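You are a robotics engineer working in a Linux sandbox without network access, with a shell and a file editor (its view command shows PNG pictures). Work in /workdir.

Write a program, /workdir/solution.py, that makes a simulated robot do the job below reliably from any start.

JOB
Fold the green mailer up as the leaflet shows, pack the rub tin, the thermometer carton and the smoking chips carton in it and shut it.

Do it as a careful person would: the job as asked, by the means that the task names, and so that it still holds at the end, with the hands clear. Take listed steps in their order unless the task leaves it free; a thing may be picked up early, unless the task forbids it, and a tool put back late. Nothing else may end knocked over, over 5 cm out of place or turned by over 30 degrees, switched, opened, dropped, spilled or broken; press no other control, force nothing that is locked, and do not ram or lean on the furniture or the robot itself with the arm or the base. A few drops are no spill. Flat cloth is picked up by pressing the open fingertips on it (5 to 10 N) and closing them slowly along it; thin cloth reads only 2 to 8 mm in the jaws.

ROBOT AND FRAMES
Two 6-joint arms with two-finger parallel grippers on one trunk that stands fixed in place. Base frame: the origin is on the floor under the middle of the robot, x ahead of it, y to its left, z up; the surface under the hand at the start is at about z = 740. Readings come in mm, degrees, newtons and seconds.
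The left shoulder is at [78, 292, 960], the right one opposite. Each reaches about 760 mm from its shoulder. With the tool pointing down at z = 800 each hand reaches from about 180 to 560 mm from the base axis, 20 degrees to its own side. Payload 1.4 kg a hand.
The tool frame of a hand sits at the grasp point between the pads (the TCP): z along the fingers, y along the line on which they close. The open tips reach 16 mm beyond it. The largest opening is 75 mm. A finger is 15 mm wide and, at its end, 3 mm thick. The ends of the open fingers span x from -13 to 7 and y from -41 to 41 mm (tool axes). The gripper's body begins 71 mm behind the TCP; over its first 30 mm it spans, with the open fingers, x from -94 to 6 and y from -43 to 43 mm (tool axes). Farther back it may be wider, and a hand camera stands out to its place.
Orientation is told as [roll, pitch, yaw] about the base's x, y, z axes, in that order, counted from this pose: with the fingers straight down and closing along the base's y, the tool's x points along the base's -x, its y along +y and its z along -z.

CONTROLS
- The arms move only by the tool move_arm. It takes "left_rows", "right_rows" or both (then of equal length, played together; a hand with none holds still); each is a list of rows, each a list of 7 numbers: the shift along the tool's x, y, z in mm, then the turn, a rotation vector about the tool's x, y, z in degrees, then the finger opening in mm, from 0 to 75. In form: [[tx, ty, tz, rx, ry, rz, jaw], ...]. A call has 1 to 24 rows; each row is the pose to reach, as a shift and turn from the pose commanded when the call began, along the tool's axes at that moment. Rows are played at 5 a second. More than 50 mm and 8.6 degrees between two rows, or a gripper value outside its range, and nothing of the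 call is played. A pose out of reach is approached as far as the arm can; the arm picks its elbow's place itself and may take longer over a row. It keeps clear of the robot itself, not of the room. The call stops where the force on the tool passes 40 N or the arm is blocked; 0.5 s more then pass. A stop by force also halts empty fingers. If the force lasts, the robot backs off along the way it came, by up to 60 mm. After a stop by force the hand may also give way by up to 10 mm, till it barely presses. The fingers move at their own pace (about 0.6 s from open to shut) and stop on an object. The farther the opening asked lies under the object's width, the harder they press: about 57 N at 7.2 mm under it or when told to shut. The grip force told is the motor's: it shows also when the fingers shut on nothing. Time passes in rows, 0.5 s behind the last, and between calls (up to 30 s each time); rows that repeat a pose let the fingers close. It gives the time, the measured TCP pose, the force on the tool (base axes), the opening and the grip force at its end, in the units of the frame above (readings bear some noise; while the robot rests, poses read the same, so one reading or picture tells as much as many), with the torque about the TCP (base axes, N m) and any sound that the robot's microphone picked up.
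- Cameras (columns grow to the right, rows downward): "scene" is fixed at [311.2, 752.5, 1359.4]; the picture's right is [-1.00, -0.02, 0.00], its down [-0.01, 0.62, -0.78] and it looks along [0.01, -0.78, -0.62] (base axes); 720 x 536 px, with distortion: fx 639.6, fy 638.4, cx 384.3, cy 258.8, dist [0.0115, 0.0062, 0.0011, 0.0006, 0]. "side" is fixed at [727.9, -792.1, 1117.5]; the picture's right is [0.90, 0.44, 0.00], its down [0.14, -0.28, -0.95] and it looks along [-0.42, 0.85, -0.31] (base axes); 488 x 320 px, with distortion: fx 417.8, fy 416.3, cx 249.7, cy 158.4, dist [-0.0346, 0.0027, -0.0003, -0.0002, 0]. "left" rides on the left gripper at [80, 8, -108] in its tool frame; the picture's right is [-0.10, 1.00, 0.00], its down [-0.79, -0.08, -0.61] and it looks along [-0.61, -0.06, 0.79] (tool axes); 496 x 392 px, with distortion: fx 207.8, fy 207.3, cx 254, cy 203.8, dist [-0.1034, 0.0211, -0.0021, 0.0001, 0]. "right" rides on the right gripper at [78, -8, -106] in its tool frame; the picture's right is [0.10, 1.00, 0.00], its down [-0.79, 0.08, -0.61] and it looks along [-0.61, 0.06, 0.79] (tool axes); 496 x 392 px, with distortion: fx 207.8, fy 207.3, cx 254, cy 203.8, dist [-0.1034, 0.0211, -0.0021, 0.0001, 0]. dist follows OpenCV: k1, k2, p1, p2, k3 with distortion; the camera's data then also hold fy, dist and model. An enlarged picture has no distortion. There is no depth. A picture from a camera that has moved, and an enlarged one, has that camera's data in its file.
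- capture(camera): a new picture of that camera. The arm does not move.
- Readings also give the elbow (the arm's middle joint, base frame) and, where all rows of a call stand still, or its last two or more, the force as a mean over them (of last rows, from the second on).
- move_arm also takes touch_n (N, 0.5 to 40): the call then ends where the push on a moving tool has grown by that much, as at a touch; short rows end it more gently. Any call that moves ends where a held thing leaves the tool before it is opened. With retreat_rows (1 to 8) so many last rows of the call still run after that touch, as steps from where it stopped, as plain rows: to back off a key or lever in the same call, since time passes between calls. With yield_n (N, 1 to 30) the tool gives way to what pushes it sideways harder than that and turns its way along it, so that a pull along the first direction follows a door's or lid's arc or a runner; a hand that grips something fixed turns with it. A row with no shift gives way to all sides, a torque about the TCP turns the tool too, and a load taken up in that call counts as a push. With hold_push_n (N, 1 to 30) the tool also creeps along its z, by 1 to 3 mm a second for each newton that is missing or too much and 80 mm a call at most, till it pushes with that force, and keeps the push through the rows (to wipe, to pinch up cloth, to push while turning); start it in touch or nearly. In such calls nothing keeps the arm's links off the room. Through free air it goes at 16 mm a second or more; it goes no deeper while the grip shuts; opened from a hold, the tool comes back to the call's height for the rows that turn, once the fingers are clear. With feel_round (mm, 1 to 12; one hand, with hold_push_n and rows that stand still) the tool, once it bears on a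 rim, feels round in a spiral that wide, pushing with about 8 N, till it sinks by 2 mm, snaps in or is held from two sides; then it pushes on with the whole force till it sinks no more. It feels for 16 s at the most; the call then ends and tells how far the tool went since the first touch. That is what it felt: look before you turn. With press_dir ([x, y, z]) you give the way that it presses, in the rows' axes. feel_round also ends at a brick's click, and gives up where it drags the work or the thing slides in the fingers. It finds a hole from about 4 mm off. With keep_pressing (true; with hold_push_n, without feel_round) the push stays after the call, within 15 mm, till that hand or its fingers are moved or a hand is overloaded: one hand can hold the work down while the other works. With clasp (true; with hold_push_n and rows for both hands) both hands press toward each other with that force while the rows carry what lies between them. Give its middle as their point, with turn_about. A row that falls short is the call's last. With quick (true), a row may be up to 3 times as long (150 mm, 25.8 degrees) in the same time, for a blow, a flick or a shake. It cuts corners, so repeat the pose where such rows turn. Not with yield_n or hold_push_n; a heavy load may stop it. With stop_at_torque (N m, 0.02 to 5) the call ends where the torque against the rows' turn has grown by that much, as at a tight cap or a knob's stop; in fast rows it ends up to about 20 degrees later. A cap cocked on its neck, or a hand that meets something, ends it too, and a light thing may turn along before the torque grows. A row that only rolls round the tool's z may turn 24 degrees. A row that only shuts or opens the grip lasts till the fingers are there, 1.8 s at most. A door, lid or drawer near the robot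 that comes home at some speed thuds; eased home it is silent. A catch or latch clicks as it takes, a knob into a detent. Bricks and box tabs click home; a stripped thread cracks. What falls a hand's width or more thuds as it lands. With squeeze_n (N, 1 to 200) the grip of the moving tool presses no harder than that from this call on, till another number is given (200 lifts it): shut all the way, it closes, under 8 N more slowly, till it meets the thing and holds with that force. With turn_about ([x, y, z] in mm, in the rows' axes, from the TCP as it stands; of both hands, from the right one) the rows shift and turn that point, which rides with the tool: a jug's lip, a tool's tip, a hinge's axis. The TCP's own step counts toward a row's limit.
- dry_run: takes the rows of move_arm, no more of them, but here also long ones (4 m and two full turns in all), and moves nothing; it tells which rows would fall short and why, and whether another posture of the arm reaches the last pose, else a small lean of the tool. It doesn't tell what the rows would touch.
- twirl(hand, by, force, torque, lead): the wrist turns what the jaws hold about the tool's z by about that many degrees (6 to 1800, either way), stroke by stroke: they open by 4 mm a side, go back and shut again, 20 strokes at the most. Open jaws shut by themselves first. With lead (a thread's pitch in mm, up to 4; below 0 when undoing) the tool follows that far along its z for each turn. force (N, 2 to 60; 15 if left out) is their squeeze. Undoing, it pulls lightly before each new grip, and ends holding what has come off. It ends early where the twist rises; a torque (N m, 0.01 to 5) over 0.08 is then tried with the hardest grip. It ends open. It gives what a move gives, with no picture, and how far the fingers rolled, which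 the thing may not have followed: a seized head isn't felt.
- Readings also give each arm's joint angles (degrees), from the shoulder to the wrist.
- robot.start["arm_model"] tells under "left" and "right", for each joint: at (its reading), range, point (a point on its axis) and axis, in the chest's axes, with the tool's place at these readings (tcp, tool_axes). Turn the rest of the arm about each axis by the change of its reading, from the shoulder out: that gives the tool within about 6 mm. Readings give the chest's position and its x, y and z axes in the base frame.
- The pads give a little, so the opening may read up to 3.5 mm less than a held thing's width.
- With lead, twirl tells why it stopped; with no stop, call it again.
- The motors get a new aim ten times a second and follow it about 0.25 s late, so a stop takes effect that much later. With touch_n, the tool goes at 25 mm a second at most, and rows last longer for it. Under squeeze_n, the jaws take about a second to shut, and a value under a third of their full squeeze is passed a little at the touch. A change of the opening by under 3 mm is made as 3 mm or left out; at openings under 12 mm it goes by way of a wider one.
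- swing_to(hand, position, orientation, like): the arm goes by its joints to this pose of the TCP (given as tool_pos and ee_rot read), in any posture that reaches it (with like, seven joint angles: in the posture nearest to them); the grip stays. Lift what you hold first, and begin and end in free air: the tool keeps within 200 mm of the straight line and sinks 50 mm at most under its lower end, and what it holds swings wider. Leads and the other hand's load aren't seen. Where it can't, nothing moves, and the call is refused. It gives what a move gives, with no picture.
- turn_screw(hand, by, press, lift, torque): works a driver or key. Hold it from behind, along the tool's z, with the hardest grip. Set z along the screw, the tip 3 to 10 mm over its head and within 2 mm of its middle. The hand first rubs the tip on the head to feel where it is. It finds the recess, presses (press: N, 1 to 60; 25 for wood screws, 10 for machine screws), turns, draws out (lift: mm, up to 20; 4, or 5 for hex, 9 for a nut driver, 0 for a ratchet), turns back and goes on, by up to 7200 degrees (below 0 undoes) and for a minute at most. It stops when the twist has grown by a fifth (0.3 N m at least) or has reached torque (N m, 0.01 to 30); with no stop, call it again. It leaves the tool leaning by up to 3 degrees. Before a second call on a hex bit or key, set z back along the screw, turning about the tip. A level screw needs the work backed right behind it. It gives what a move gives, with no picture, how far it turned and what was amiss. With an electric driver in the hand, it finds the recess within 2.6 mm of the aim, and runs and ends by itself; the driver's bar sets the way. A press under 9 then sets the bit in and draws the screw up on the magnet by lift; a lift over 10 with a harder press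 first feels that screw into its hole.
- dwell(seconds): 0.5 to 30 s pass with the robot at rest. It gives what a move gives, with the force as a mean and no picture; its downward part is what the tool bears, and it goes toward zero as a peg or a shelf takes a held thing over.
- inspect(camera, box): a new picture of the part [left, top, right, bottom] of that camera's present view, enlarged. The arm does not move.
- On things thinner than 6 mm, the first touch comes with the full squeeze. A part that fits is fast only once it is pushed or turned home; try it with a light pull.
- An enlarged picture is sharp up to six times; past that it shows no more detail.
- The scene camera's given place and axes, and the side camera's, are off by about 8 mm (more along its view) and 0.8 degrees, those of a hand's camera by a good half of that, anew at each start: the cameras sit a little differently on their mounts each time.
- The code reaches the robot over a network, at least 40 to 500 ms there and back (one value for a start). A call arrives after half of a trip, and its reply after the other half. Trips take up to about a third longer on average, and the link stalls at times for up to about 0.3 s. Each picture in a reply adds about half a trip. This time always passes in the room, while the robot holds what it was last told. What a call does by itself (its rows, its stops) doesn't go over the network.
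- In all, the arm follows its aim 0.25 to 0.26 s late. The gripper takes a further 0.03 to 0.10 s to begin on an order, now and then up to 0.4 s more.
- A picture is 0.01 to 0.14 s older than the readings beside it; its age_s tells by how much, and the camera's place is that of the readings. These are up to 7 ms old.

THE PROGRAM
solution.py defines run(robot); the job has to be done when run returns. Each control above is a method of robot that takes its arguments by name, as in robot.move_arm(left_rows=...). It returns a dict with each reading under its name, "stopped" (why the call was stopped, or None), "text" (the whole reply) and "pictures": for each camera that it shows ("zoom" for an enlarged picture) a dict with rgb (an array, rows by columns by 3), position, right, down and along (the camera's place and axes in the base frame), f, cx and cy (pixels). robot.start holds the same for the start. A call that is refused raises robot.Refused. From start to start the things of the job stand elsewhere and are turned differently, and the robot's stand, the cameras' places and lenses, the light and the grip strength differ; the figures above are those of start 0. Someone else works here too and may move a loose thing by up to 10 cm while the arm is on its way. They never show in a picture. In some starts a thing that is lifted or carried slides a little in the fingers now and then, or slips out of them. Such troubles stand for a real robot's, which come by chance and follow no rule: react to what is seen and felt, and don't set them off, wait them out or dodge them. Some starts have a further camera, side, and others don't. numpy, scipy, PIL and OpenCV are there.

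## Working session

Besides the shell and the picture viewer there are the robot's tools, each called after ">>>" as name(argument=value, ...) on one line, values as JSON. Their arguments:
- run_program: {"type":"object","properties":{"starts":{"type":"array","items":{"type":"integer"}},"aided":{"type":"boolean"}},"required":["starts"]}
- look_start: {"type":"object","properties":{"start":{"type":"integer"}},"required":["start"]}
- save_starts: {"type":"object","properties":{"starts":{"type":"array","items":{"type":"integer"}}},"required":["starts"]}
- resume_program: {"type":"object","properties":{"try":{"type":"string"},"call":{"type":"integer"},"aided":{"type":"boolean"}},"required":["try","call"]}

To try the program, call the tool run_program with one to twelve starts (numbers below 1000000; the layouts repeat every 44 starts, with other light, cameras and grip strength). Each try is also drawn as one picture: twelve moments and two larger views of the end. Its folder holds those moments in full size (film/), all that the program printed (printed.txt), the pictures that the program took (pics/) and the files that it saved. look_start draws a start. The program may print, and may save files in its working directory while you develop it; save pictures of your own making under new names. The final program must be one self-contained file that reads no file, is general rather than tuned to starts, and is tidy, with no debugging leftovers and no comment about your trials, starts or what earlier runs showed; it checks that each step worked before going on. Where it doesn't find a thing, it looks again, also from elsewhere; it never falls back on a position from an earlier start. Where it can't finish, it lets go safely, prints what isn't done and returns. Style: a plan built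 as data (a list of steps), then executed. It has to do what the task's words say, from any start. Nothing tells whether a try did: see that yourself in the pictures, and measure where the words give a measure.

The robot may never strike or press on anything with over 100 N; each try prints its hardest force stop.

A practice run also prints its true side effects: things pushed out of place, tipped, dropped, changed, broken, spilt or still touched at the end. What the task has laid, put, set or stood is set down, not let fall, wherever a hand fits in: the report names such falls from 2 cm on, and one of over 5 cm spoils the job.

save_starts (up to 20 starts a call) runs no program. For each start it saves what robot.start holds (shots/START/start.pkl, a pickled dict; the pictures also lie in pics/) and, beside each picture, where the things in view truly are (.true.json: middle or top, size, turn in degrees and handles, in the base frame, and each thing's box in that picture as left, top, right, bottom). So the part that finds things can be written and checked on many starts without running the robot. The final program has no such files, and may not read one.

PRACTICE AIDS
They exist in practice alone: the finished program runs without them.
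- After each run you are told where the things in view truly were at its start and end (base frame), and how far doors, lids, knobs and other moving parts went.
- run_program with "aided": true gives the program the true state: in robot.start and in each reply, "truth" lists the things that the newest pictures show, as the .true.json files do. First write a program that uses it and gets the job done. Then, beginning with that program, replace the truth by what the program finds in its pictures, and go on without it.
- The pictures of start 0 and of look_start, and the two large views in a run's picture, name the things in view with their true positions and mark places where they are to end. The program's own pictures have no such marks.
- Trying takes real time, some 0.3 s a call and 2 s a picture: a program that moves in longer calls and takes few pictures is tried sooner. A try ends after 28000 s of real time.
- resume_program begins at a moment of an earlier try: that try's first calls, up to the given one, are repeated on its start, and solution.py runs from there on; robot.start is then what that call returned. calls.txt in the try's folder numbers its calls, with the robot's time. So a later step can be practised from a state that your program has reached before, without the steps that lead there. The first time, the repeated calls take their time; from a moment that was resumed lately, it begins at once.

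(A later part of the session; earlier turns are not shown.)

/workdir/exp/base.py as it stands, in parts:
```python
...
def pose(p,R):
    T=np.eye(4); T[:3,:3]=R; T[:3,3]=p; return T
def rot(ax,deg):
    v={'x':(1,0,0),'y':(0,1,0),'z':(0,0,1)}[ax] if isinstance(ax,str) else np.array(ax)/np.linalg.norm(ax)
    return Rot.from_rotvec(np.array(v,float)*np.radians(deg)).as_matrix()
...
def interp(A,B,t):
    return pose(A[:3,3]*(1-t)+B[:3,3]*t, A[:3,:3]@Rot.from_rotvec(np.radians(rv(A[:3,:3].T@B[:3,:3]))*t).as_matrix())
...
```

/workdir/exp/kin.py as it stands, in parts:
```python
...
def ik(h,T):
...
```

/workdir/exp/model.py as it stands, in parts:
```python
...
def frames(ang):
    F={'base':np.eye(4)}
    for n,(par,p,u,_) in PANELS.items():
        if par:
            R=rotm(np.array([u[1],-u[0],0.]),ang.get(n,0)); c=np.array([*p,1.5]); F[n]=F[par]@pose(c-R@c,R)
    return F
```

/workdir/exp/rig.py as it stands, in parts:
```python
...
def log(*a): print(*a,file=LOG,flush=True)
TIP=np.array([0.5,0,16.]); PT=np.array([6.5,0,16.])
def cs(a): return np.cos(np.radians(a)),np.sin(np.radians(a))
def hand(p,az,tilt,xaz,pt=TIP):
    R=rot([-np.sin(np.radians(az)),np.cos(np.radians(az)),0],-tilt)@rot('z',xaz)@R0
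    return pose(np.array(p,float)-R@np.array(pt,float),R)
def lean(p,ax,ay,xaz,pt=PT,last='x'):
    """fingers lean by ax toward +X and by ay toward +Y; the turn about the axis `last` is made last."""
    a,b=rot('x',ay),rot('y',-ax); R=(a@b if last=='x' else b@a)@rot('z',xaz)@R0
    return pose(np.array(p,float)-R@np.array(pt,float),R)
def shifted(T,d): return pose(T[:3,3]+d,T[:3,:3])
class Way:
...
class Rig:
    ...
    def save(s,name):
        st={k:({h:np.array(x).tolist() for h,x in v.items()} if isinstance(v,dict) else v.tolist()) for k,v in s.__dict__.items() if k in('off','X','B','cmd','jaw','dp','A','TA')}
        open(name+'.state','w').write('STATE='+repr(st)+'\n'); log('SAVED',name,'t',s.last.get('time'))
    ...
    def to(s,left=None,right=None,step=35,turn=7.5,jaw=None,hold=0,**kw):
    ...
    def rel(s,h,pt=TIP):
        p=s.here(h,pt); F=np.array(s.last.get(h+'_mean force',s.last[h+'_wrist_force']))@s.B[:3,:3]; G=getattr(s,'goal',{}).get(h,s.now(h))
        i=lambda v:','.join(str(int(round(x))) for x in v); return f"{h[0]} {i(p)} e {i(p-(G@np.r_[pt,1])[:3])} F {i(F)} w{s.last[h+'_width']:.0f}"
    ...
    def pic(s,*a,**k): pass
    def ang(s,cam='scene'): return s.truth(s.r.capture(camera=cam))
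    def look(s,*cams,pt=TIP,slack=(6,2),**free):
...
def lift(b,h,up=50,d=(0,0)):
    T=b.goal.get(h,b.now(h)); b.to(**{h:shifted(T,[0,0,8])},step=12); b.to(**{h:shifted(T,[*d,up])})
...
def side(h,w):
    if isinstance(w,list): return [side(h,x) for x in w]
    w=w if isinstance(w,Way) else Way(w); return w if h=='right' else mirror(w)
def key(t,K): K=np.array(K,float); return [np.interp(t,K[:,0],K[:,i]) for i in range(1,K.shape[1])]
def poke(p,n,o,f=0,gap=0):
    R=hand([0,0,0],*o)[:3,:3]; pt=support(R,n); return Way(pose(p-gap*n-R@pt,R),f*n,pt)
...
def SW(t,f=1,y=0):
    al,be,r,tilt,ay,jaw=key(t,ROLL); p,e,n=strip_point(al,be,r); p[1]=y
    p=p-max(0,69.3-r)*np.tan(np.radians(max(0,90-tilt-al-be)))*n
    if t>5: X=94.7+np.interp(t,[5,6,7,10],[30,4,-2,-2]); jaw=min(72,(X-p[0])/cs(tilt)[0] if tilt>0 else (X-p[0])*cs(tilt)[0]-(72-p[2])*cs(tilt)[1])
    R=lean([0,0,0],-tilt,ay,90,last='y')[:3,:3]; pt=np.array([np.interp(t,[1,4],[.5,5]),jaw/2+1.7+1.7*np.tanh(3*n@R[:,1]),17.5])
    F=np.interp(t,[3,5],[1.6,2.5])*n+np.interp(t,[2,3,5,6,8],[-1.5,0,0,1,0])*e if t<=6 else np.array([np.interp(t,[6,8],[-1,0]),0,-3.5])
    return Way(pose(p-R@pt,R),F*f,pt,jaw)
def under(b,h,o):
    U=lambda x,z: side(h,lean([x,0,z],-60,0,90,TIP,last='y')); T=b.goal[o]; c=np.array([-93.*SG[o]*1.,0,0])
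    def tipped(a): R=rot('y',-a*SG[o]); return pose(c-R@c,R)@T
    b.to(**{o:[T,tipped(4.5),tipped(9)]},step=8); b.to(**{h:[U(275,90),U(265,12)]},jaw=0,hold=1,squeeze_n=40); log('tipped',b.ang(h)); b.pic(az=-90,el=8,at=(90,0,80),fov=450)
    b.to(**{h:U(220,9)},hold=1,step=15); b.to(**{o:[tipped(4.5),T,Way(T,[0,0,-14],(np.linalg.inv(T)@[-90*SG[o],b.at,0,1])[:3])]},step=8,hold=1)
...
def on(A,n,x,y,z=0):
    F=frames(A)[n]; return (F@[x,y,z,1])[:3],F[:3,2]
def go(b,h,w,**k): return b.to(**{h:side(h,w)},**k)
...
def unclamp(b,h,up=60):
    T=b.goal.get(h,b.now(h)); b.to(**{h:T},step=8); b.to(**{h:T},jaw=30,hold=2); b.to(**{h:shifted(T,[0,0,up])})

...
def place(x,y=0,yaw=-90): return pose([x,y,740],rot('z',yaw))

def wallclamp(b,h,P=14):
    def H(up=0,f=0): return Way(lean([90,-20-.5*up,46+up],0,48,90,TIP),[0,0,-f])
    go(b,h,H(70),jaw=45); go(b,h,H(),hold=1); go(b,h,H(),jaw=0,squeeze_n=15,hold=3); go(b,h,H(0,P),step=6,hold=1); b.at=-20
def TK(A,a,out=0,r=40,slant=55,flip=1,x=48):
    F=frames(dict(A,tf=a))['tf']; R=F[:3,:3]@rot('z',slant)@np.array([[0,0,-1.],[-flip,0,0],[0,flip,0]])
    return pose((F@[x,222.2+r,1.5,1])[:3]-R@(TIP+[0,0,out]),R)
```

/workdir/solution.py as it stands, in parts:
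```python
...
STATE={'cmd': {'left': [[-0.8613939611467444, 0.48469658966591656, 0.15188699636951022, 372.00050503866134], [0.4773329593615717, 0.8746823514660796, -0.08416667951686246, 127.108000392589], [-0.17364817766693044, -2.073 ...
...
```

```bash
cd /workdir && cat >> exp/rig.py <<'E'
def TP(A,a,f=0,gap=0,r=50):
    p,n=on(dict(A,tf=a),'tf',35,222.2+r); az=np.interp(a,[40,140],[172,135]); w=poke(p,n,(az,np.interp(a,[40,140],[50,55]),az),f,gap)
    w.F=w.F+f*np.interp(a,[60,110],[.6,0])*frames(dict(A,tf=a))['tf'][:3,1]*-1; return w
def tuck(b,h,top=138):
    A=dict(b.A); G=lambda a,out=0: TK(dict(A,l=A.get('l',0)+np.interp(a,[0,60],[0,-8])),a,out,slant=45)
    go(b,h,G(0,70),jaw=40); go(b,h,G(0),hold=1); go(b,h,G(0),jaw=0,squeeze_n=25,hold=3); log('grasp',b.rel(h),b.ang('scene')); b.pic(az=0,at=(0,0,120))
    go(b,h,[G(a) for a in np.linspace(0,86,13)],hold=1); log('bent',b.rel(h),b.ang('scene')); b.pic(az=0,at=(0,0,120))
    go(b,h,[G(a) for a in np.linspace(86,44,6)]); go(b,h,G(44),jaw=40,hold=2); go(b,h,G(44,65)); b.A['tf']=42
    go(b,h,[Way(shifted(TP(A,42,0,22).T,[40,0,45]),jaw=0),TP(A,42,0,22)],hold=2); b.look('scene',l=6,tf=10); A=dict(b.A); a0=A['tf']; log('rest',b.ang('scene'))
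    go(b,h,[TP(A,a,np.interp(a,[a0,90],[0,3.8])) for a in np.linspace(a0,top,12)],step=12,hold=1); log('pushed',b.rel(h),b.ang('scene')); b.pic(az=0,at=(0,0,120))
    go(b,h,[TP(A,a,np.interp(a,[70,top],[0,3])) for a in np.linspace(top,60,7)]+[shifted(TP(A,60).T,[110,0,20])],step=15); b.A['tf']=74; log('tuck',b.ang('scene'))
def WG(A,a,f=0,gap=0,r=44):
    p,n=on(dict(A,rlw=a),'rlw',82+r,170); return poke(p,n,key(a,[(0,182,62,95),(70,165,68,75),(165,128,74,38)]),f,gap)
def wing(b,h,top=166):
    A=dict(b.A); a0=min(0,A.get(h[0]+'lw',0)); go(b,h,[shifted(WG(A,a0,0,20).T,[90,-30,50]),shifted(WG(A,a0,0,20).T,[50,0,20]),WG(A,a0,0,20)],jaw=0,hold=1)
    for t0,t1 in ((a0,90),(90,top)): go(b,h,[WG(A,t,2.8) for t in np.linspace(t0,t1,10)],step=10,hold=1); log('wing',b.rel(h),b.ang(h)); b.pic(az=-30,at=(0,0,100))
    go(b,h,[WG(A,t,0) for t in np.linspace(top,70,7)]+[shifted(WG(A,70).T,[60,-20,30])],step=15); b.A[h[0]+'lw']=88; log('wing',b.ang(h))
def FORK(A,phi,tau,lam,gap=0,f=1,r2=36):
    Fs=frames(dict(A,l=phi,tf=tau)); P2=(Fs['tf']@[0,222.2+r2,0,1])[:3]; R=lean([0,0,0],-20,lam,180)[:3,:3]; j=np.array([0,*cs(lam)]); L=Fs['l']
    C=(L@[0,223.7,0,1])[:3]; n=L[:3,2]; w=max((C-P2)@j+1.5,((C-P2)@n)/(j@n))+gap; sg=np.sign(j@R[:,1])
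    pt=np.array([4,-sg*(w/2+.5),17]); return Way(pose(P2-R@pt,R),f*2.2*(n+[0,0,-.5]),pt,min(75,w))
def SHUT(A,phi,r1,f,lam):
    p,n=on(dict(A,l=phi),'l',0,222.2-r1); R=lean([0,0,0],-20,lam,180)[:3,:3]; pt=np.array([5,np.sign(R[1,1])*38.5,17.5]); return Way(pose(p-R@pt,R),f*n,pt,75)
def shut(b,h):
    A=dict(b.A); p0,t0=A.get('l',0),A['tf']; w=FORK(A,p0,t0-8,8,10,0); go(b,h,[Way(shifted(w.T,[110,-20,20]),jaw=w.jaw),Way(shifted(w.T,[0,0,20]),jaw=w.jaw),w],hold=1,squeeze_n=30)
    K=[(0,p0,t0,8,10,0),(1,p0+4,104,8,6,1),(2,20,114,8,3,1),(3,35,117,8,0,1),(4,50,117,20,0,1),(5,64,114,32,0,1)]
    for t in range(5): go(b,h,[FORK(A,*key(x,K)) for x in np.linspace(t,t+1,4)[1:]],step=10,hold=1); log('fork',t+1,b.rel(h),b.ang(h)); b.pic(az=0,el=5,at=(0,0,100),fov=330)
    for phi,f in ((66,3),(78,4),(88,6),(90,12),(90,22),(90,0)): go(b,h,SHUT(A,phi,30,f,30),step=8,hold=1); log('shut',phi,f,b.rel(h),b.ang(h))
    b.pic(az=0,el=5,at=(0,0,100),fov=330); lift(b,h,90); log(b.ang(h))
E
cat > exp/e23.py <<'E'
MUTE=r'[LR](tip|mid|root).\|(fw|base|.iw|.ow)|.[fb]e\|.(ow|wt|iw)'
def park(b,h): go(b,h,lean([185,-40,150],-15,0,160),hold=3)
def roll(b,h,o):
    b.look(o,fw=3,bw=3,l=3); wallclamp(b,o); log('clamp',b.rel(o),b.ang(o)); under(b,h,o); t0=.3
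    for t in (4,7,10):
        ws=side(h,[SW(x) for x in np.arange(t,t0,-1/3)[::-1]]); b.to(**{h:ws},step=14,hold=1); t0=t; log(t,b.rel(h,ws[-1].pt),b.ang(h))
    T=ws[-1].T; b.to(**{h:T},jaw=0,hold=3,squeeze_n=8); log(b.rel(h),b.ang(h))
    b.to(**{h:Way(T,[0,0,-8])},step=5,hold=1); b.to(**{h:T},jaw=40,hold=2); lift(b,h,90,(0,-30)); park(b,h); log(b.ang(h)); b.A.update({h[0]+'ow':90,h[0]+'wt':82,h[0]+'iw':98})
def sides(b):
    b.A.update(row=90,rwt=82,riw=98,fw=88,bw=88); unclamp(b,'left',80); park(b,'left'); roll(b,'left','right'); b.save('box')
def flaps(b):
    b.look('left','scene',l=4,bw=2,tf=3); tuck(b,'left'); b.look('scene',l=6,tf=10); wing(b,'left'); park(b,'left'); unclamp(b,'right',80); park(b,'right'); b.save('wl')
    b.look('left',l=5,tf=8); wallclamp(b,'left'); wing(b,'right'); park(b,'right'); unclamp(b,'left',40); park(b,'left'); b.look('right','scene',l=6,tf=10); b.save('wr')
def run(robot):
    b=Rig(robot,STATE); sides(b); flaps(b); shut(b,'right')
E
python3 loc.py sider exp/e23.py | cut -c1-210
```

```text
clamp r 91,-22,45 e 1,-2,-1 F 1,-2,16 w10 fw=90 bw=87 rfe=90 rbe=90 row=89 rwt=90 riw=90 lfe=88 lbe=88 x=392 y=12 yaw=-90 {Lmid-|lfe:8 Lmid+|lfe:9 Ltip-|lbe:14 Lmid-|lbe:9 Ltip+|lbe:10 Lmid+|lbe:11 Lroot+|llw:.
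tipped tilt=8
4 l -87,-1,127 e 2,-1,0 F -2,2,0 w40 lfe=90 lbe=90 low=90 lwt=5 liw=5 x=395 tilt=1
7 l -50,-2,51 e -6,-2,-3 F -3,-1,4 w49 lwt=91 liw=29
   >> sound: click l
10 l -89,-1,27 e -3,-1,8 F -3,-3,11 w14 liw=91
l -94,3,33 e -2,0,9 F -2,-3,7 w14 
lwt=89 liw=89 x=392 {Lroot-|l:.7}
SAVED box 49 
grasp l -48,57,213 e 0,-1,1 F 0,1,1 w3 x=390 {Ltip-|tf:13 Lmid-|tf:11 Ltip+|tf:13 Lmid+|tf:11}
bent l -49,31,181 e -1,-1,0 F -2,-2,3 w3 bw=85 l=-4 tf=85 {Ltip-|tf:17 Lmid-|tf:11 Ltip+|tf:12 Lmid+|tf:13}
rest l=0 tf=42 {Ltip-|tf:16 Lmid-|tf:11 Ltip+|tf:13 Lmid+|tf:13}
pushed l -35,29,149 e -3,9,8 F -1,-2,5 w-0 l=-3 tf=133 x=388 {Ltip-|tf:5 Ltip+|tf:5 Rroot+|tf:2}
tuck l=0 tf=62 {Ltip+|tf:5 Rroot+|tf:2}
ERR left limit [439.3 245.5 917. ] [-12.1  51.1  68.2  87.   31.1 -29.4]
real 20 sim 71
```

```bash
cd /workdir && sed -i 's/\[(0,182,62,95),(70,165,68,75),(165,128,74,38)\]/[(0,165,66,80),(70,158,70,68),(165,128,74,38)]/; s/lean(\[90,-20-.5\*up,46+up\],0,48,90,TIP)/lean([90,-22-.5*up,46+up],0,54,90,TIP)/' exp/rig.py && sed -i 's/^def run(robot):/def run(robot):\n    b=Rig(robot,STATE)\n    if "low" not in b.A: sides(b)\n    if "rlw" not in b.A: flaps(b)\n    shut(b,"right")\ndef old():/' exp/e23.py && python3 loc.py sider exp/e23.py | cut -c1-210 | tail -n +8
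```

```text
lwt=89 liw=89 x=393 {Lroot-|l:.9}
SAVED box 49 
grasp l -48,57,213 e 0,-1,1 F 0,1,1 w3 bw=89 x=391 {Ltip-|tf:16 Lmid-|tf:11 Lmid+|tf:12 Ltip+|tf:14}
bent l -49,31,181 e -1,-1,1 F -2,-2,3 w3 bw=85 l=-5 tf=85 y=15 {Ltip-|tf:17 Lmid-|tf:11 Ltip+|tf:12 Lmid+|tf:13}
rest l=0 tf=42 {Ltip-|tf:16 Lmid-|tf:10 Ltip+|tf:12 Lmid+|tf:13}
pushed l -35,28,148 e -3,8,7 F -1,-2,5 w-0 l=-3 tf=134 x=389 {Ltip-|tf:4 Ltip+|tf:5}
tuck l=1 tf=73 y=16 {Ltip+|tf:4 Ltip-|tf:1}
wing l -87,12,120 e 1,-2,1 F -4,1,0 w-0 bw=89 llw=91 x=386 {Ltip-|llw:3 Ltip+|llw:3}
wing l -48,50,126 e -11,12,7 F -4,-3,2 w0 bw=85 l=-5 llw=150 x=392 {Ltip-|llw:5}
wing l=1 llw=82 y=18 {Ltip-|llw:4}
SAVED wl 96 fw=87 rwt=89 y=21 yaw=-92
wing r 89,18,122 e 1,3,2 F 4,1,1 w-0 bw=90 l=3 rlw=86 lwt=91 x=394 yaw=-91 {Lcam|shelf:36 Rtip+|rlw:4 Rtip-|rlw:3}
wing r 47,51,126 e 10,13,7 F 4,-2,2 w0 bw=87 l=-2 tf=72 rlw=145 x=402 y=23 yaw=-88 tilt=2 {Rtip+|rlw:3}
wing l=1 rlw=79 x=396 y=20 yaw=-91 tilt=0 {Rtip+|rlw:6}
SAVED wr 130 lwt=89 x=391 y=17 yaw=-90
fork 1 r -3,24,168 e 0,-13,-1 F -1,2,3 w45 bw=89 l=7 tf=98 {Rtip+|tf:3}
fork 2 r -3,11,157 e -1,-4,8 F 0,2,6 w39 bw=91 l=12 tf=105 {Rtip+|tf:4 Rtip-|l:5 bw|rwt:.6 bw|lwt:.6}
fork 3 r -4,1,144 e -1,2,14 F 1,1,8 w38 l=20 tf=113 x=389 {bw|rwt:1 bw|lwt:1 Rtip-|l:11 Rtip+|tf:5 rlw|rwt:7}
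fork 4 r -6,-5,130 e -3,9,17 F 1,1,9 w39 l=25 tf=125 rlw=82 y=19 {bw|rwt:2 bw|lwt:2 Rtip-|l:8 Rtip+|tf:7 rlw|rwt:16 riw|rlw:3 llw|lwt:.7 liw|llw:3}
fork 5 r -7,1,126 e -4,23,30 F 1,3,10 w41 tf=139 {bw|rwt:2 bw|lwt:2 Rtip-|l:8 Rtip+|tf:5 rlw|rwt:3 riw|rlw:8 llw|lwt:3 liw|llw:8}
shut 66 3 r -8,-17,117 e -4,27,29 F 1,5,9 w75 tf=64 {bw|rwt:3 bw|lwt:3 Rtip-|l:16 Rtip+|tf:4 rlw|rwt:4 riw|rlw:9 llw|lwt:4 liw|llw:9}
shut 78 4 r -10,-15,114 e -7,33,40 F 2,3,13 w75 x=386 y=21 {bw|rwt:3 bw|lwt:3 Rtip-|l:10 rlw|rwt:2 riw|rlw:8 llw|lwt:1 liw|llw:8}
shut 88 6 r -11,-16,111 e -7,35,49 F 4,-2,19 w75 x=384 yaw=-91 {bw|rwt:3 bw|lwt:3 Rtip-|l:19 rlw|rwt:2 riw|rlw:8 llw|lwt:2 liw|llw:8 Rmid-|l:11 Rplate|tf:.4 bw|riw:.4 bw|liw:.4}
shut 90 12 r -8,-18,107 e -4,33,47 F 6,-4,27 w75  {bw|rwt:3 bw|riw:.6 bw|lwt:3 bw|liw:.5 Rtip-|l:20 Rmid-|l:10 Rplate|tf:.9 riw|rlw:7 llw|lwt:4 liw|llw:7}
shut 90 22 r 0,-22,101 e 4,28,41 F 6,-6,37 w75 y=15 yaw=-93 {bw|rwt:3 bw|lwt:2 Rtip-|l:29 Rmid-|l:15 Rplate|tf:.7 riw|rlw:15 llw|lwt:7 liw|llw:15}
shut 90 0 r -18,-14,111 e -14,36,52 F 4,-1,12 w75 tf=71 x=381 y=26 {bw|rwt:1 bw|lwt:1 Rtip-|l:30 Rmid-|l:36 Rplate|tf:1 riw|rlw:16 llw|lwt:6 liw|llw:16 rlw|rwt:5}
l=11 rlw=79 x=374 y=20 tilt=14 {bw|rwt:1 bw|lwt:1 Rmid-|l:8 Rplate|tf:1 rlw|rwt:1 riw|rlw:5 liw|llw:5 llw|lwt:.10 Rtip-|l:2}
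real 34 sim 156
```

```bash
cd /workdir && python3 - <<'E'
s=open('exp/rig.py').read()
s=s.replace("lean([90,-22-.5*up,46+up],0,54,90,TIP)","lean([90,-24,46+up],0,50-up*.2,90,TIP)").replace("def wallclamp(b,h,P=14)","def wallclamp(b,h,P=18)")
s=s.replace("[WG(A,t,2.8) for t in np.linspace(t0,t1,10)]","[WG(A,t,np.interp(t,[90,150],[2.8,4.5])) for t in np.linspace(t0,t1,10)]").replace("def wing(b,h,top=166)","def wing(b,h,top=182)")
s=s.replace("for t in np.linspace(top,70,7)]+[shifted(WG","for t in np.linspace(165,70,7)]+[shifted(WG")
open('exp/rig.py','w').write(s)
E
python3 loc.py sider exp/e23.py | cut -c1-210 | tail -n +12
```

```text
rest l=-0 tf=42 x=389 {Ltip-|tf:16 Lmid-|tf:11 Ltip+|tf:12 Lmid+|tf:13}
pushed l -35,29,149 e -3,9,8 F -1,-2,5 w-0 l=-3 tf=133 {Ltip-|tf:4 Ltip+|tf:5}
tuck l=1 tf=73 {Ltip+|tf:4 Ltip-|tf:1}
wing l -87,13,121 e 1,-2,2 F -4,1,0 w-0 bw=90 llw=91 x=385 y=15 {Ltip-|llw:4 Ltip+|llw:3}
wing l -47,64,126 e -12,15,7 F -2,-4,2 w-0 bw=85 l=-10 llw=150 x=396 y=11 yaw=-93 {Ltip-|llw:5 Ltip+|llw:.10}
wing fw=88 l=1 llw=82 x=393 y=14 yaw=-89 {Ltip-|llw:4}
SAVED wl 97 rwt=89 x=388 y=17 yaw=-92
wing r 88,18,122 e 0,2,3 F 4,1,1 w-0 fw=87 bw=90 l=3 rlw=84 lwt=91 x=389 yaw=-91 {Rtip+|rlw:3 Rtip-|rlw:3}
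wing r 44,65,128 e 10,14,9 F 2,-4,2 w0 bw=85 l=-7 tf=71 rlw=130 x=406 y=26 yaw=-83 tilt=2 {Rtip+|rlw:4}
wing l=1 rlw=71 x=392 y=18 yaw=-91 tilt=0 {Rtip+|rlw:3}
SAVED wr 132 lwt=89 x=385
fork 1 r -3,27,172 e -1,-11,3 F -1,1,4 w45 bw=87 l=6 tf=95 {Rtip+|tf:3 Rtip-|l:3}
fork 2 r -4,14,168 e -1,0,19 F 1,1,10 w39 bw=90 l=9 tf=93 {Rtip-|l:7 Rtip+|tf:3}
fork 3 r -4,10,164 e -1,10,34 F 3,0,15 w38 l=11 {Rtip-|l:12 Rtip+|tf:3}
fork 4 r -5,11,157 e -2,24,44 F 4,-2,16 w39 tf=111 {Rtip-|l:13 Rtip+|tf:4}
fork 5 r -6,11,150 e -3,33,54 F 5,-2,17 w41 tf=125 y=20 yaw=-93 {Rtip-|l:13 Rtip+|tf:5}
shut 66 3 r -16,-14,126 e -12,29,39 F 1,3,11 w75 l=19 tf=64 x=376 y=26 {Rtip-|l:16 Rtip+|tf:5 rlw|rwt:40}
shut 78 4 r -19,-15,122 e -15,33,48 F 2,1,15 w75 x=372 y=28 {Rtip-|l:12 rlw|rwt:22}
shut 88 6 r -21,-14,115 e -17,36,53 F 3,0,19 w75 tf=72 x=370 {Rtip-|l:14 rlw|rwt:25 Rplate|tf:2}
shut 90 12 r -21,-17,108 e -17,33,49 F 3,0,24 w75 tf=76 rwt=91 x=367 y=31 {Rtip-|l:13 Rplate|tf:2 rlw|rwt:38 Rmid-|l:19}
shut 90 22 r -21,-23,99 e -17,28,39 F 3,1,33 w75 l=21 tf=79 x=364 y=33 {Rmid-|l:23 Rplate|tf:2 rlw|rwt:67}
shut 90 0 r -25,-13,112 e -21,37,53 F 2,2,10 w75 l=20 tf=82 rwt=89 y=31 {Rmid-|l:25 Rplate|tf:3 rlw|rwt:70}
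l=8 tf=72 x=330 y=17 {Rmid-|l:10 Rplate|tf:2 rlw|rwt:26 Rtip-|l:5}
real 35 sim 157
```

```bash
cd /workdir && cat > /tmp/t.py <<'E'
import os; os.chdir('/tmp')
for f in ('base','kin','vis','model','fit','rig'): exec(open(f'/workdir/exp/{f}.py').read())
for bx,by in ((400,0),(390,-20),(410,20)):
 for tilt,xa in ((55,180),(62,180),(75,0),(82,0)):
    B=place(bx,by); print(bx,by,tilt,xa,[ (lambda q: None if q is None else q[3:].round().astype(int).tolist())(ik('right',B@hand(p,az,tilt,az+xa))) for p,az in (([170,90,150],165),([128,100,120],170),([88,45,120],175),([45,48,118],180))])
E
python3 /tmp/t.py
```

```text
400 0 55 180 [[27, 36, 106], [24, 36, 107], [17, 36, 108], [19, 37, 110]]
400 0 62 180 [[20, 29, 107], [17, 29, 109], [9, 30, 110], [11, 30, 112]]
400 0 75 0 [[4, 18, -54], [-1, 19, -52], [-8, 19, -50], [-8, 20, -48]]
400 0 82 0 [[-18, 12, -40], [-24, 13, -38], [-32, 14, -36], [-31, 14, -34]]
390 -20 55 180 [[31, 35, 100], [27, 36, 102], [20, 36, 103], [21, 36, 106]]
390 -20 62 180 [[26, 28, 101], [22, 29, 103], [14, 29, 104], [14, 29, 107]]
390 -20 75 0 [[14, 17, -63], [7, 17, -60], [0, 18, -57], [-2, 18, -54]]
390 -20 82 0 [[-4, 10, -52], [-13, 11, -48], [-22, 11, -45], [-24, 12, -41]]
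410 20 55 180 [[23, 37, 111], [21, 37, 111], [14, 37, 113], [17, 37, 114]]
410 20 62 180 [[15, 30, 113], [13, 30, 114], [5, 31, 116], [8, 31, 116]]
410 20 75 0 [[-3, 20, -47], [-7, 20, -46], [-14, 21, -44], [-12, 21, -43]]
410 20 82 0 [[-27, 15, -32], [-30, 15, -32], [-38, 16, -30], [-36, 16, -29]]
```

```bash
cd /workdir && python3 - <<'E'
s=open('exp/rig.py').read()
i=s.index("def WG("); j=s.index("def FORK(")
s=s[:i]+'''def WG(A,a,f=0,gap=0,r=43,out=0):
    p,n=on(dict(A,rlw=a),'rlw',82+r,168,1.5); L=frames(A)['l']; p=p-n*(4+gap)
    jaw=58 if a<100 else np.clip(-((p-(L@[0,168,0,1])[:3])@-L[:3,2])+np.interp(a,[100,130,170],[12,3,-1.5]),9,58)
    R=L[:3,:3]@rot('x',-90)@hand([0,0,0],np.interp(a,[0,100],[172,180]),78,np.interp(a,[0,100],[172,180]))[:3,:3]; pt=np.array([.5,(jaw/2+1.6)*-np.sign(R[1,1]),16])
    return Way(pose(p+[out,0,out*.3]-R@pt,R),f*n,pt,jaw)
def wing(b,h,top=170):
    A=dict(b.A); a0=min(0,A.get(h[0]+'lw',0)); go(b,h,[WG(A,a0,0,-30,out=60),WG(A,a0,0,14,out=45),WG(A,a0,0,14)],hold=1,squeeze_n=15)
    for t0,t1 in ((a0,90),(90,130),(130,top)): go(b,h,[WG(A,t,np.interp(t,[110,140],[2.8,0])) for t in np.linspace(t0,t1,int((t1-t0)/10)+1)],step=10,hold=2); log('wing',b.rel(h),b.ang(h)); b.pic(az=-30,at=(0,0,100))
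    go(b,h,[WG(A,t,0) for t in np.linspace(150,80,5)]+[WG(A,80,out=70)],step=15); b.A[h[0]+'lw']=90; log('wing',b.ang(h))
'''+s[j:]
open('exp/rig.py','w').write(s)
E
python3 loc.py sider exp/e23.py | cut -c1-210 | tail -n +14
```

```text
tuck l=1 tf=73 {Ltip+|tf:4 Ltip-|tf:1}
wing l -88,43,119 e -1,1,0 F -6,1,0 w58 bw=91 llw=87 x=384 y=15 {Ltip-|llw:7}
wing l -64,45,121 e -6,5,3 F -6,1,1 w40 l=-1 llw=133 {Ltip-|llw:4}
wing l -47,52,120 e -7,2,2 F -4,-2,2 w12 tf=70 llw=166 x=390 y=13 {Ltip-|llw:7 Lmid+|l:4}
wing llw=92 {Lmid+|l:2 Ltip-|llw:4}
SAVED wl 95 fw=88 rwt=89 x=387 y=17 yaw=-92 {Rroot+|tf:.7}
wing r 90,51,119 e 4,8,0 F 4,1,0 w58 l=5 tf=65 rlw=83 lwt=91 x=395 y=13 {Lroot-|tf:2 Rtip+|rlw:5}
wing r 65,56,122 e 8,14,4 F 5,1,2 w40 fw=86 l=2 rlw=116 x=401 y=16 yaw=-89 tilt=3 {Rtip+|rlw:4}
wing r 53,71,124 e 13,19,6 F 7,0,3 w13 l=0 rlw=148 x=407 y=20 yaw=-86 {Rtip+|rlw:9 Rtip-|l:14}
wing rlw=81 x=399 y=15 yaw=-91 tilt=0 {Rtip-|l:12 Rtip+|rlw:9}
SAVED wr 130 lwt=89 x=392 y=13
fork 1 r -3,27,170 e 0,-11,2 F -1,2,4 w45 l=9 tf=94 {Rtip+|tf:3}
fork 2 r -3,0,150 e 0,-15,1 F -1,1,5 w39 l=25 tf=100 {Rtip+|tf:4 bw|rwt:.7 bw|lwt:.7 rlw|rwt:1 riw|rlw:1}
fork 3 r -4,-4,140 e -1,-3,9 F 0,1,7 w38 tf=111 {bw|rwt:1 bw|lwt:1 Rtip+|tf:4 rlw|rwt:3 riw|rlw:6 Rtip-|l:3}
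fork 4 r -6,-4,131 e -3,9,17 F 1,1,9 w39 tf=124 x=390 {bw|rwt:1 bw|lwt:1 Rtip-|l:7 Rtip+|tf:8 rlw|rwt:2 riw|rlw:9}
fork 5 r -6,0,126 e -3,22,29 F 2,3,11 w41 tf=138 y=15 {bw|rwt:2 bw|lwt:1 Rtip-|l:8 Rtip+|tf:5 rlw|rwt:4 riw|rlw:18}
shut 66 3 r -8,-16,117 e -5,26,29 F 1,5,9 w75 tf=63 rlw=83 {bw|rwt:3 bw|lwt:2 Rtip-|l:15 Rtip+|tf:7 rlw|rwt:3 riw|rlw:19}
shut 78 4 r -11,-16,113 e -7,32,39 F 2,3,13 w75 x=388 y=17 {bw|rwt:2 bw|lwt:2 Rtip-|l:10 rlw|rwt:2 riw|rlw:18}
shut 88 6 r -14,-16,108 e -10,35,46 F 3,0,17 w75 tf=68 rwt=90 x=385 y=19 {bw|rwt:3 bw|lwt:3 Rtip-|l:10 rlw|rwt:3 riw|rlw:18 Rmid-|l:14 Rplate|tf:1}
shut 90 12 r -14,-18,101 e -10,33,41 F 3,1,23 w75 l=27 tf=72 x=383 {bw|rwt:3 bw|lwt:3 Rmid-|l:17 Rplate|tf:1 rlw|rwt:3 riw|rlw:29 bw|liw:.4 bw|riw:.2}
shut 90 22 r -10,-20,91 e -6,31,32 F 3,4,31 w75 tf=76 yaw=-93 {bw|rwt:3 bw|lwt:3 bw|liw:.4 Rmid-|l:24 Rplate|tf:.10 rlw|rwt:2 riw|rlw:55 bw|riw:.2}
shut 90 0 r -13,-14,105 e -9,36,45 F 4,1,10 w75 tf=79 x=378 y=17 yaw=-96 {bw|rwt:2 bw|lwt:2 Rmid-|l:24 riw|rlw:55 Rplate|tf:1 Rtip-|l:.9}
l=11 tf=75 rwt=89 x=370 y=14 tilt=12 {bw|rwt:2 bw|lwt:2 Rtip-|l:4 Rmid-|l:9 Rplate|tf:2 riw|rlw:14}
real 39 sim 155
```

```bash
cd /workdir && ls exp && wc -l exp/*.py *.py
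```

```text
Run 032 (e20 real): walls 80/81 (k.state call 83), front ears OK, back ear push too LOW (finger gets under ear, wall sags 63->34). drag() didn't move. Roll reached row90,rwt61,riw118, no click (ridge must go down; ear corners lift it when walls lean). Idea: hold = clamp BACK EAR (keeps back wall upright).
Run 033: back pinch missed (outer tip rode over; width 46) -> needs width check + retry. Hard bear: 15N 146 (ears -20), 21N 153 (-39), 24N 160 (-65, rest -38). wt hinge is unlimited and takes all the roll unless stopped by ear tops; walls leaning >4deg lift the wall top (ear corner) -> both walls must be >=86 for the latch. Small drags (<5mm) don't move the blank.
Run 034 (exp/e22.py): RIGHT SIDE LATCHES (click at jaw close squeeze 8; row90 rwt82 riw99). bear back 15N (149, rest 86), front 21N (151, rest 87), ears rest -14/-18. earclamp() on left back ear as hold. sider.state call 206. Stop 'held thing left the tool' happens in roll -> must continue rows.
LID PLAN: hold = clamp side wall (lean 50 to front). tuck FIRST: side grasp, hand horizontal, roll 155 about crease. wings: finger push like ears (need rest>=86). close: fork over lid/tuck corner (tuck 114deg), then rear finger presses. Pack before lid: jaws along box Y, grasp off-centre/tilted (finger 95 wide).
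base.py
cal.py
e1.py
e10.py
e11.py
e12.py
e13.py
e14.py
e15.py
e16.py
e17.py
e18.py
e18a.py
e18b.py
e19.py
e19a.py
e2.py
e20.py
e20a.py
e21.py
e22.py
e23.py
e3.py
e4.py
e5.py
e6.py
e7.py
e8.py
e9.py
fit.py
kin.py
model.py
ops.py
rig.py
s17.py
s18.py
s19.py
s20.py
t.py
vis.py
    60 exp/base.py
    99 exp/cal.py
    17 exp/e1.py
    22 exp/e10.py
    19 exp/e11.py
    23 exp/e12.py
    12 exp/e13.py
    19 exp/e14.py
    17 exp/e15.py
    32 exp/e16.py
    26 exp/e17.py
    52 exp/e18.py
    36 exp/e18a.py
    16 exp/e18b.py
    52 exp/e19.py
    36 exp/e19a.py
    27 exp/e2.py
    40 exp/e20.py
    24 exp/e20a.py
    41 exp/e21.py
    41 exp/e22.py
    20 exp/e23.py
    19 exp/e3.py
    14 exp/e4.py
    16 exp/e5.py
    14 exp/e6.py
    16 exp/e7.py
    14 exp/e8.py
    25 exp/e9.py
    73 exp/fit.py
    39 exp/kin.py
    22 exp/model.py
    55 exp/ops.py
   250 exp/rig.py
    26 exp/s17.py
     9 exp/s18.py
    19 exp/s19.py
    17 exp/s20.py
    44 exp/t.py
    66 exp/vis.py
    64 check.py
    14 grid.py
    38 loc.py
    27 mock.py
    61 plan.py
   148 sim.py
   507 solution.py
    16 tmp1.py
    22 tmp10.py
    11 tmp11.py
    25 tmp2.py
    16 tmp3.py
    25 tmp4.py
    29 tmp5.py
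    23 tmp6.py
    34 tmp7.py
    19 tmp8.py
    25 tmp9.py
    27 topview.py
    26 util.py
  2626 total
```

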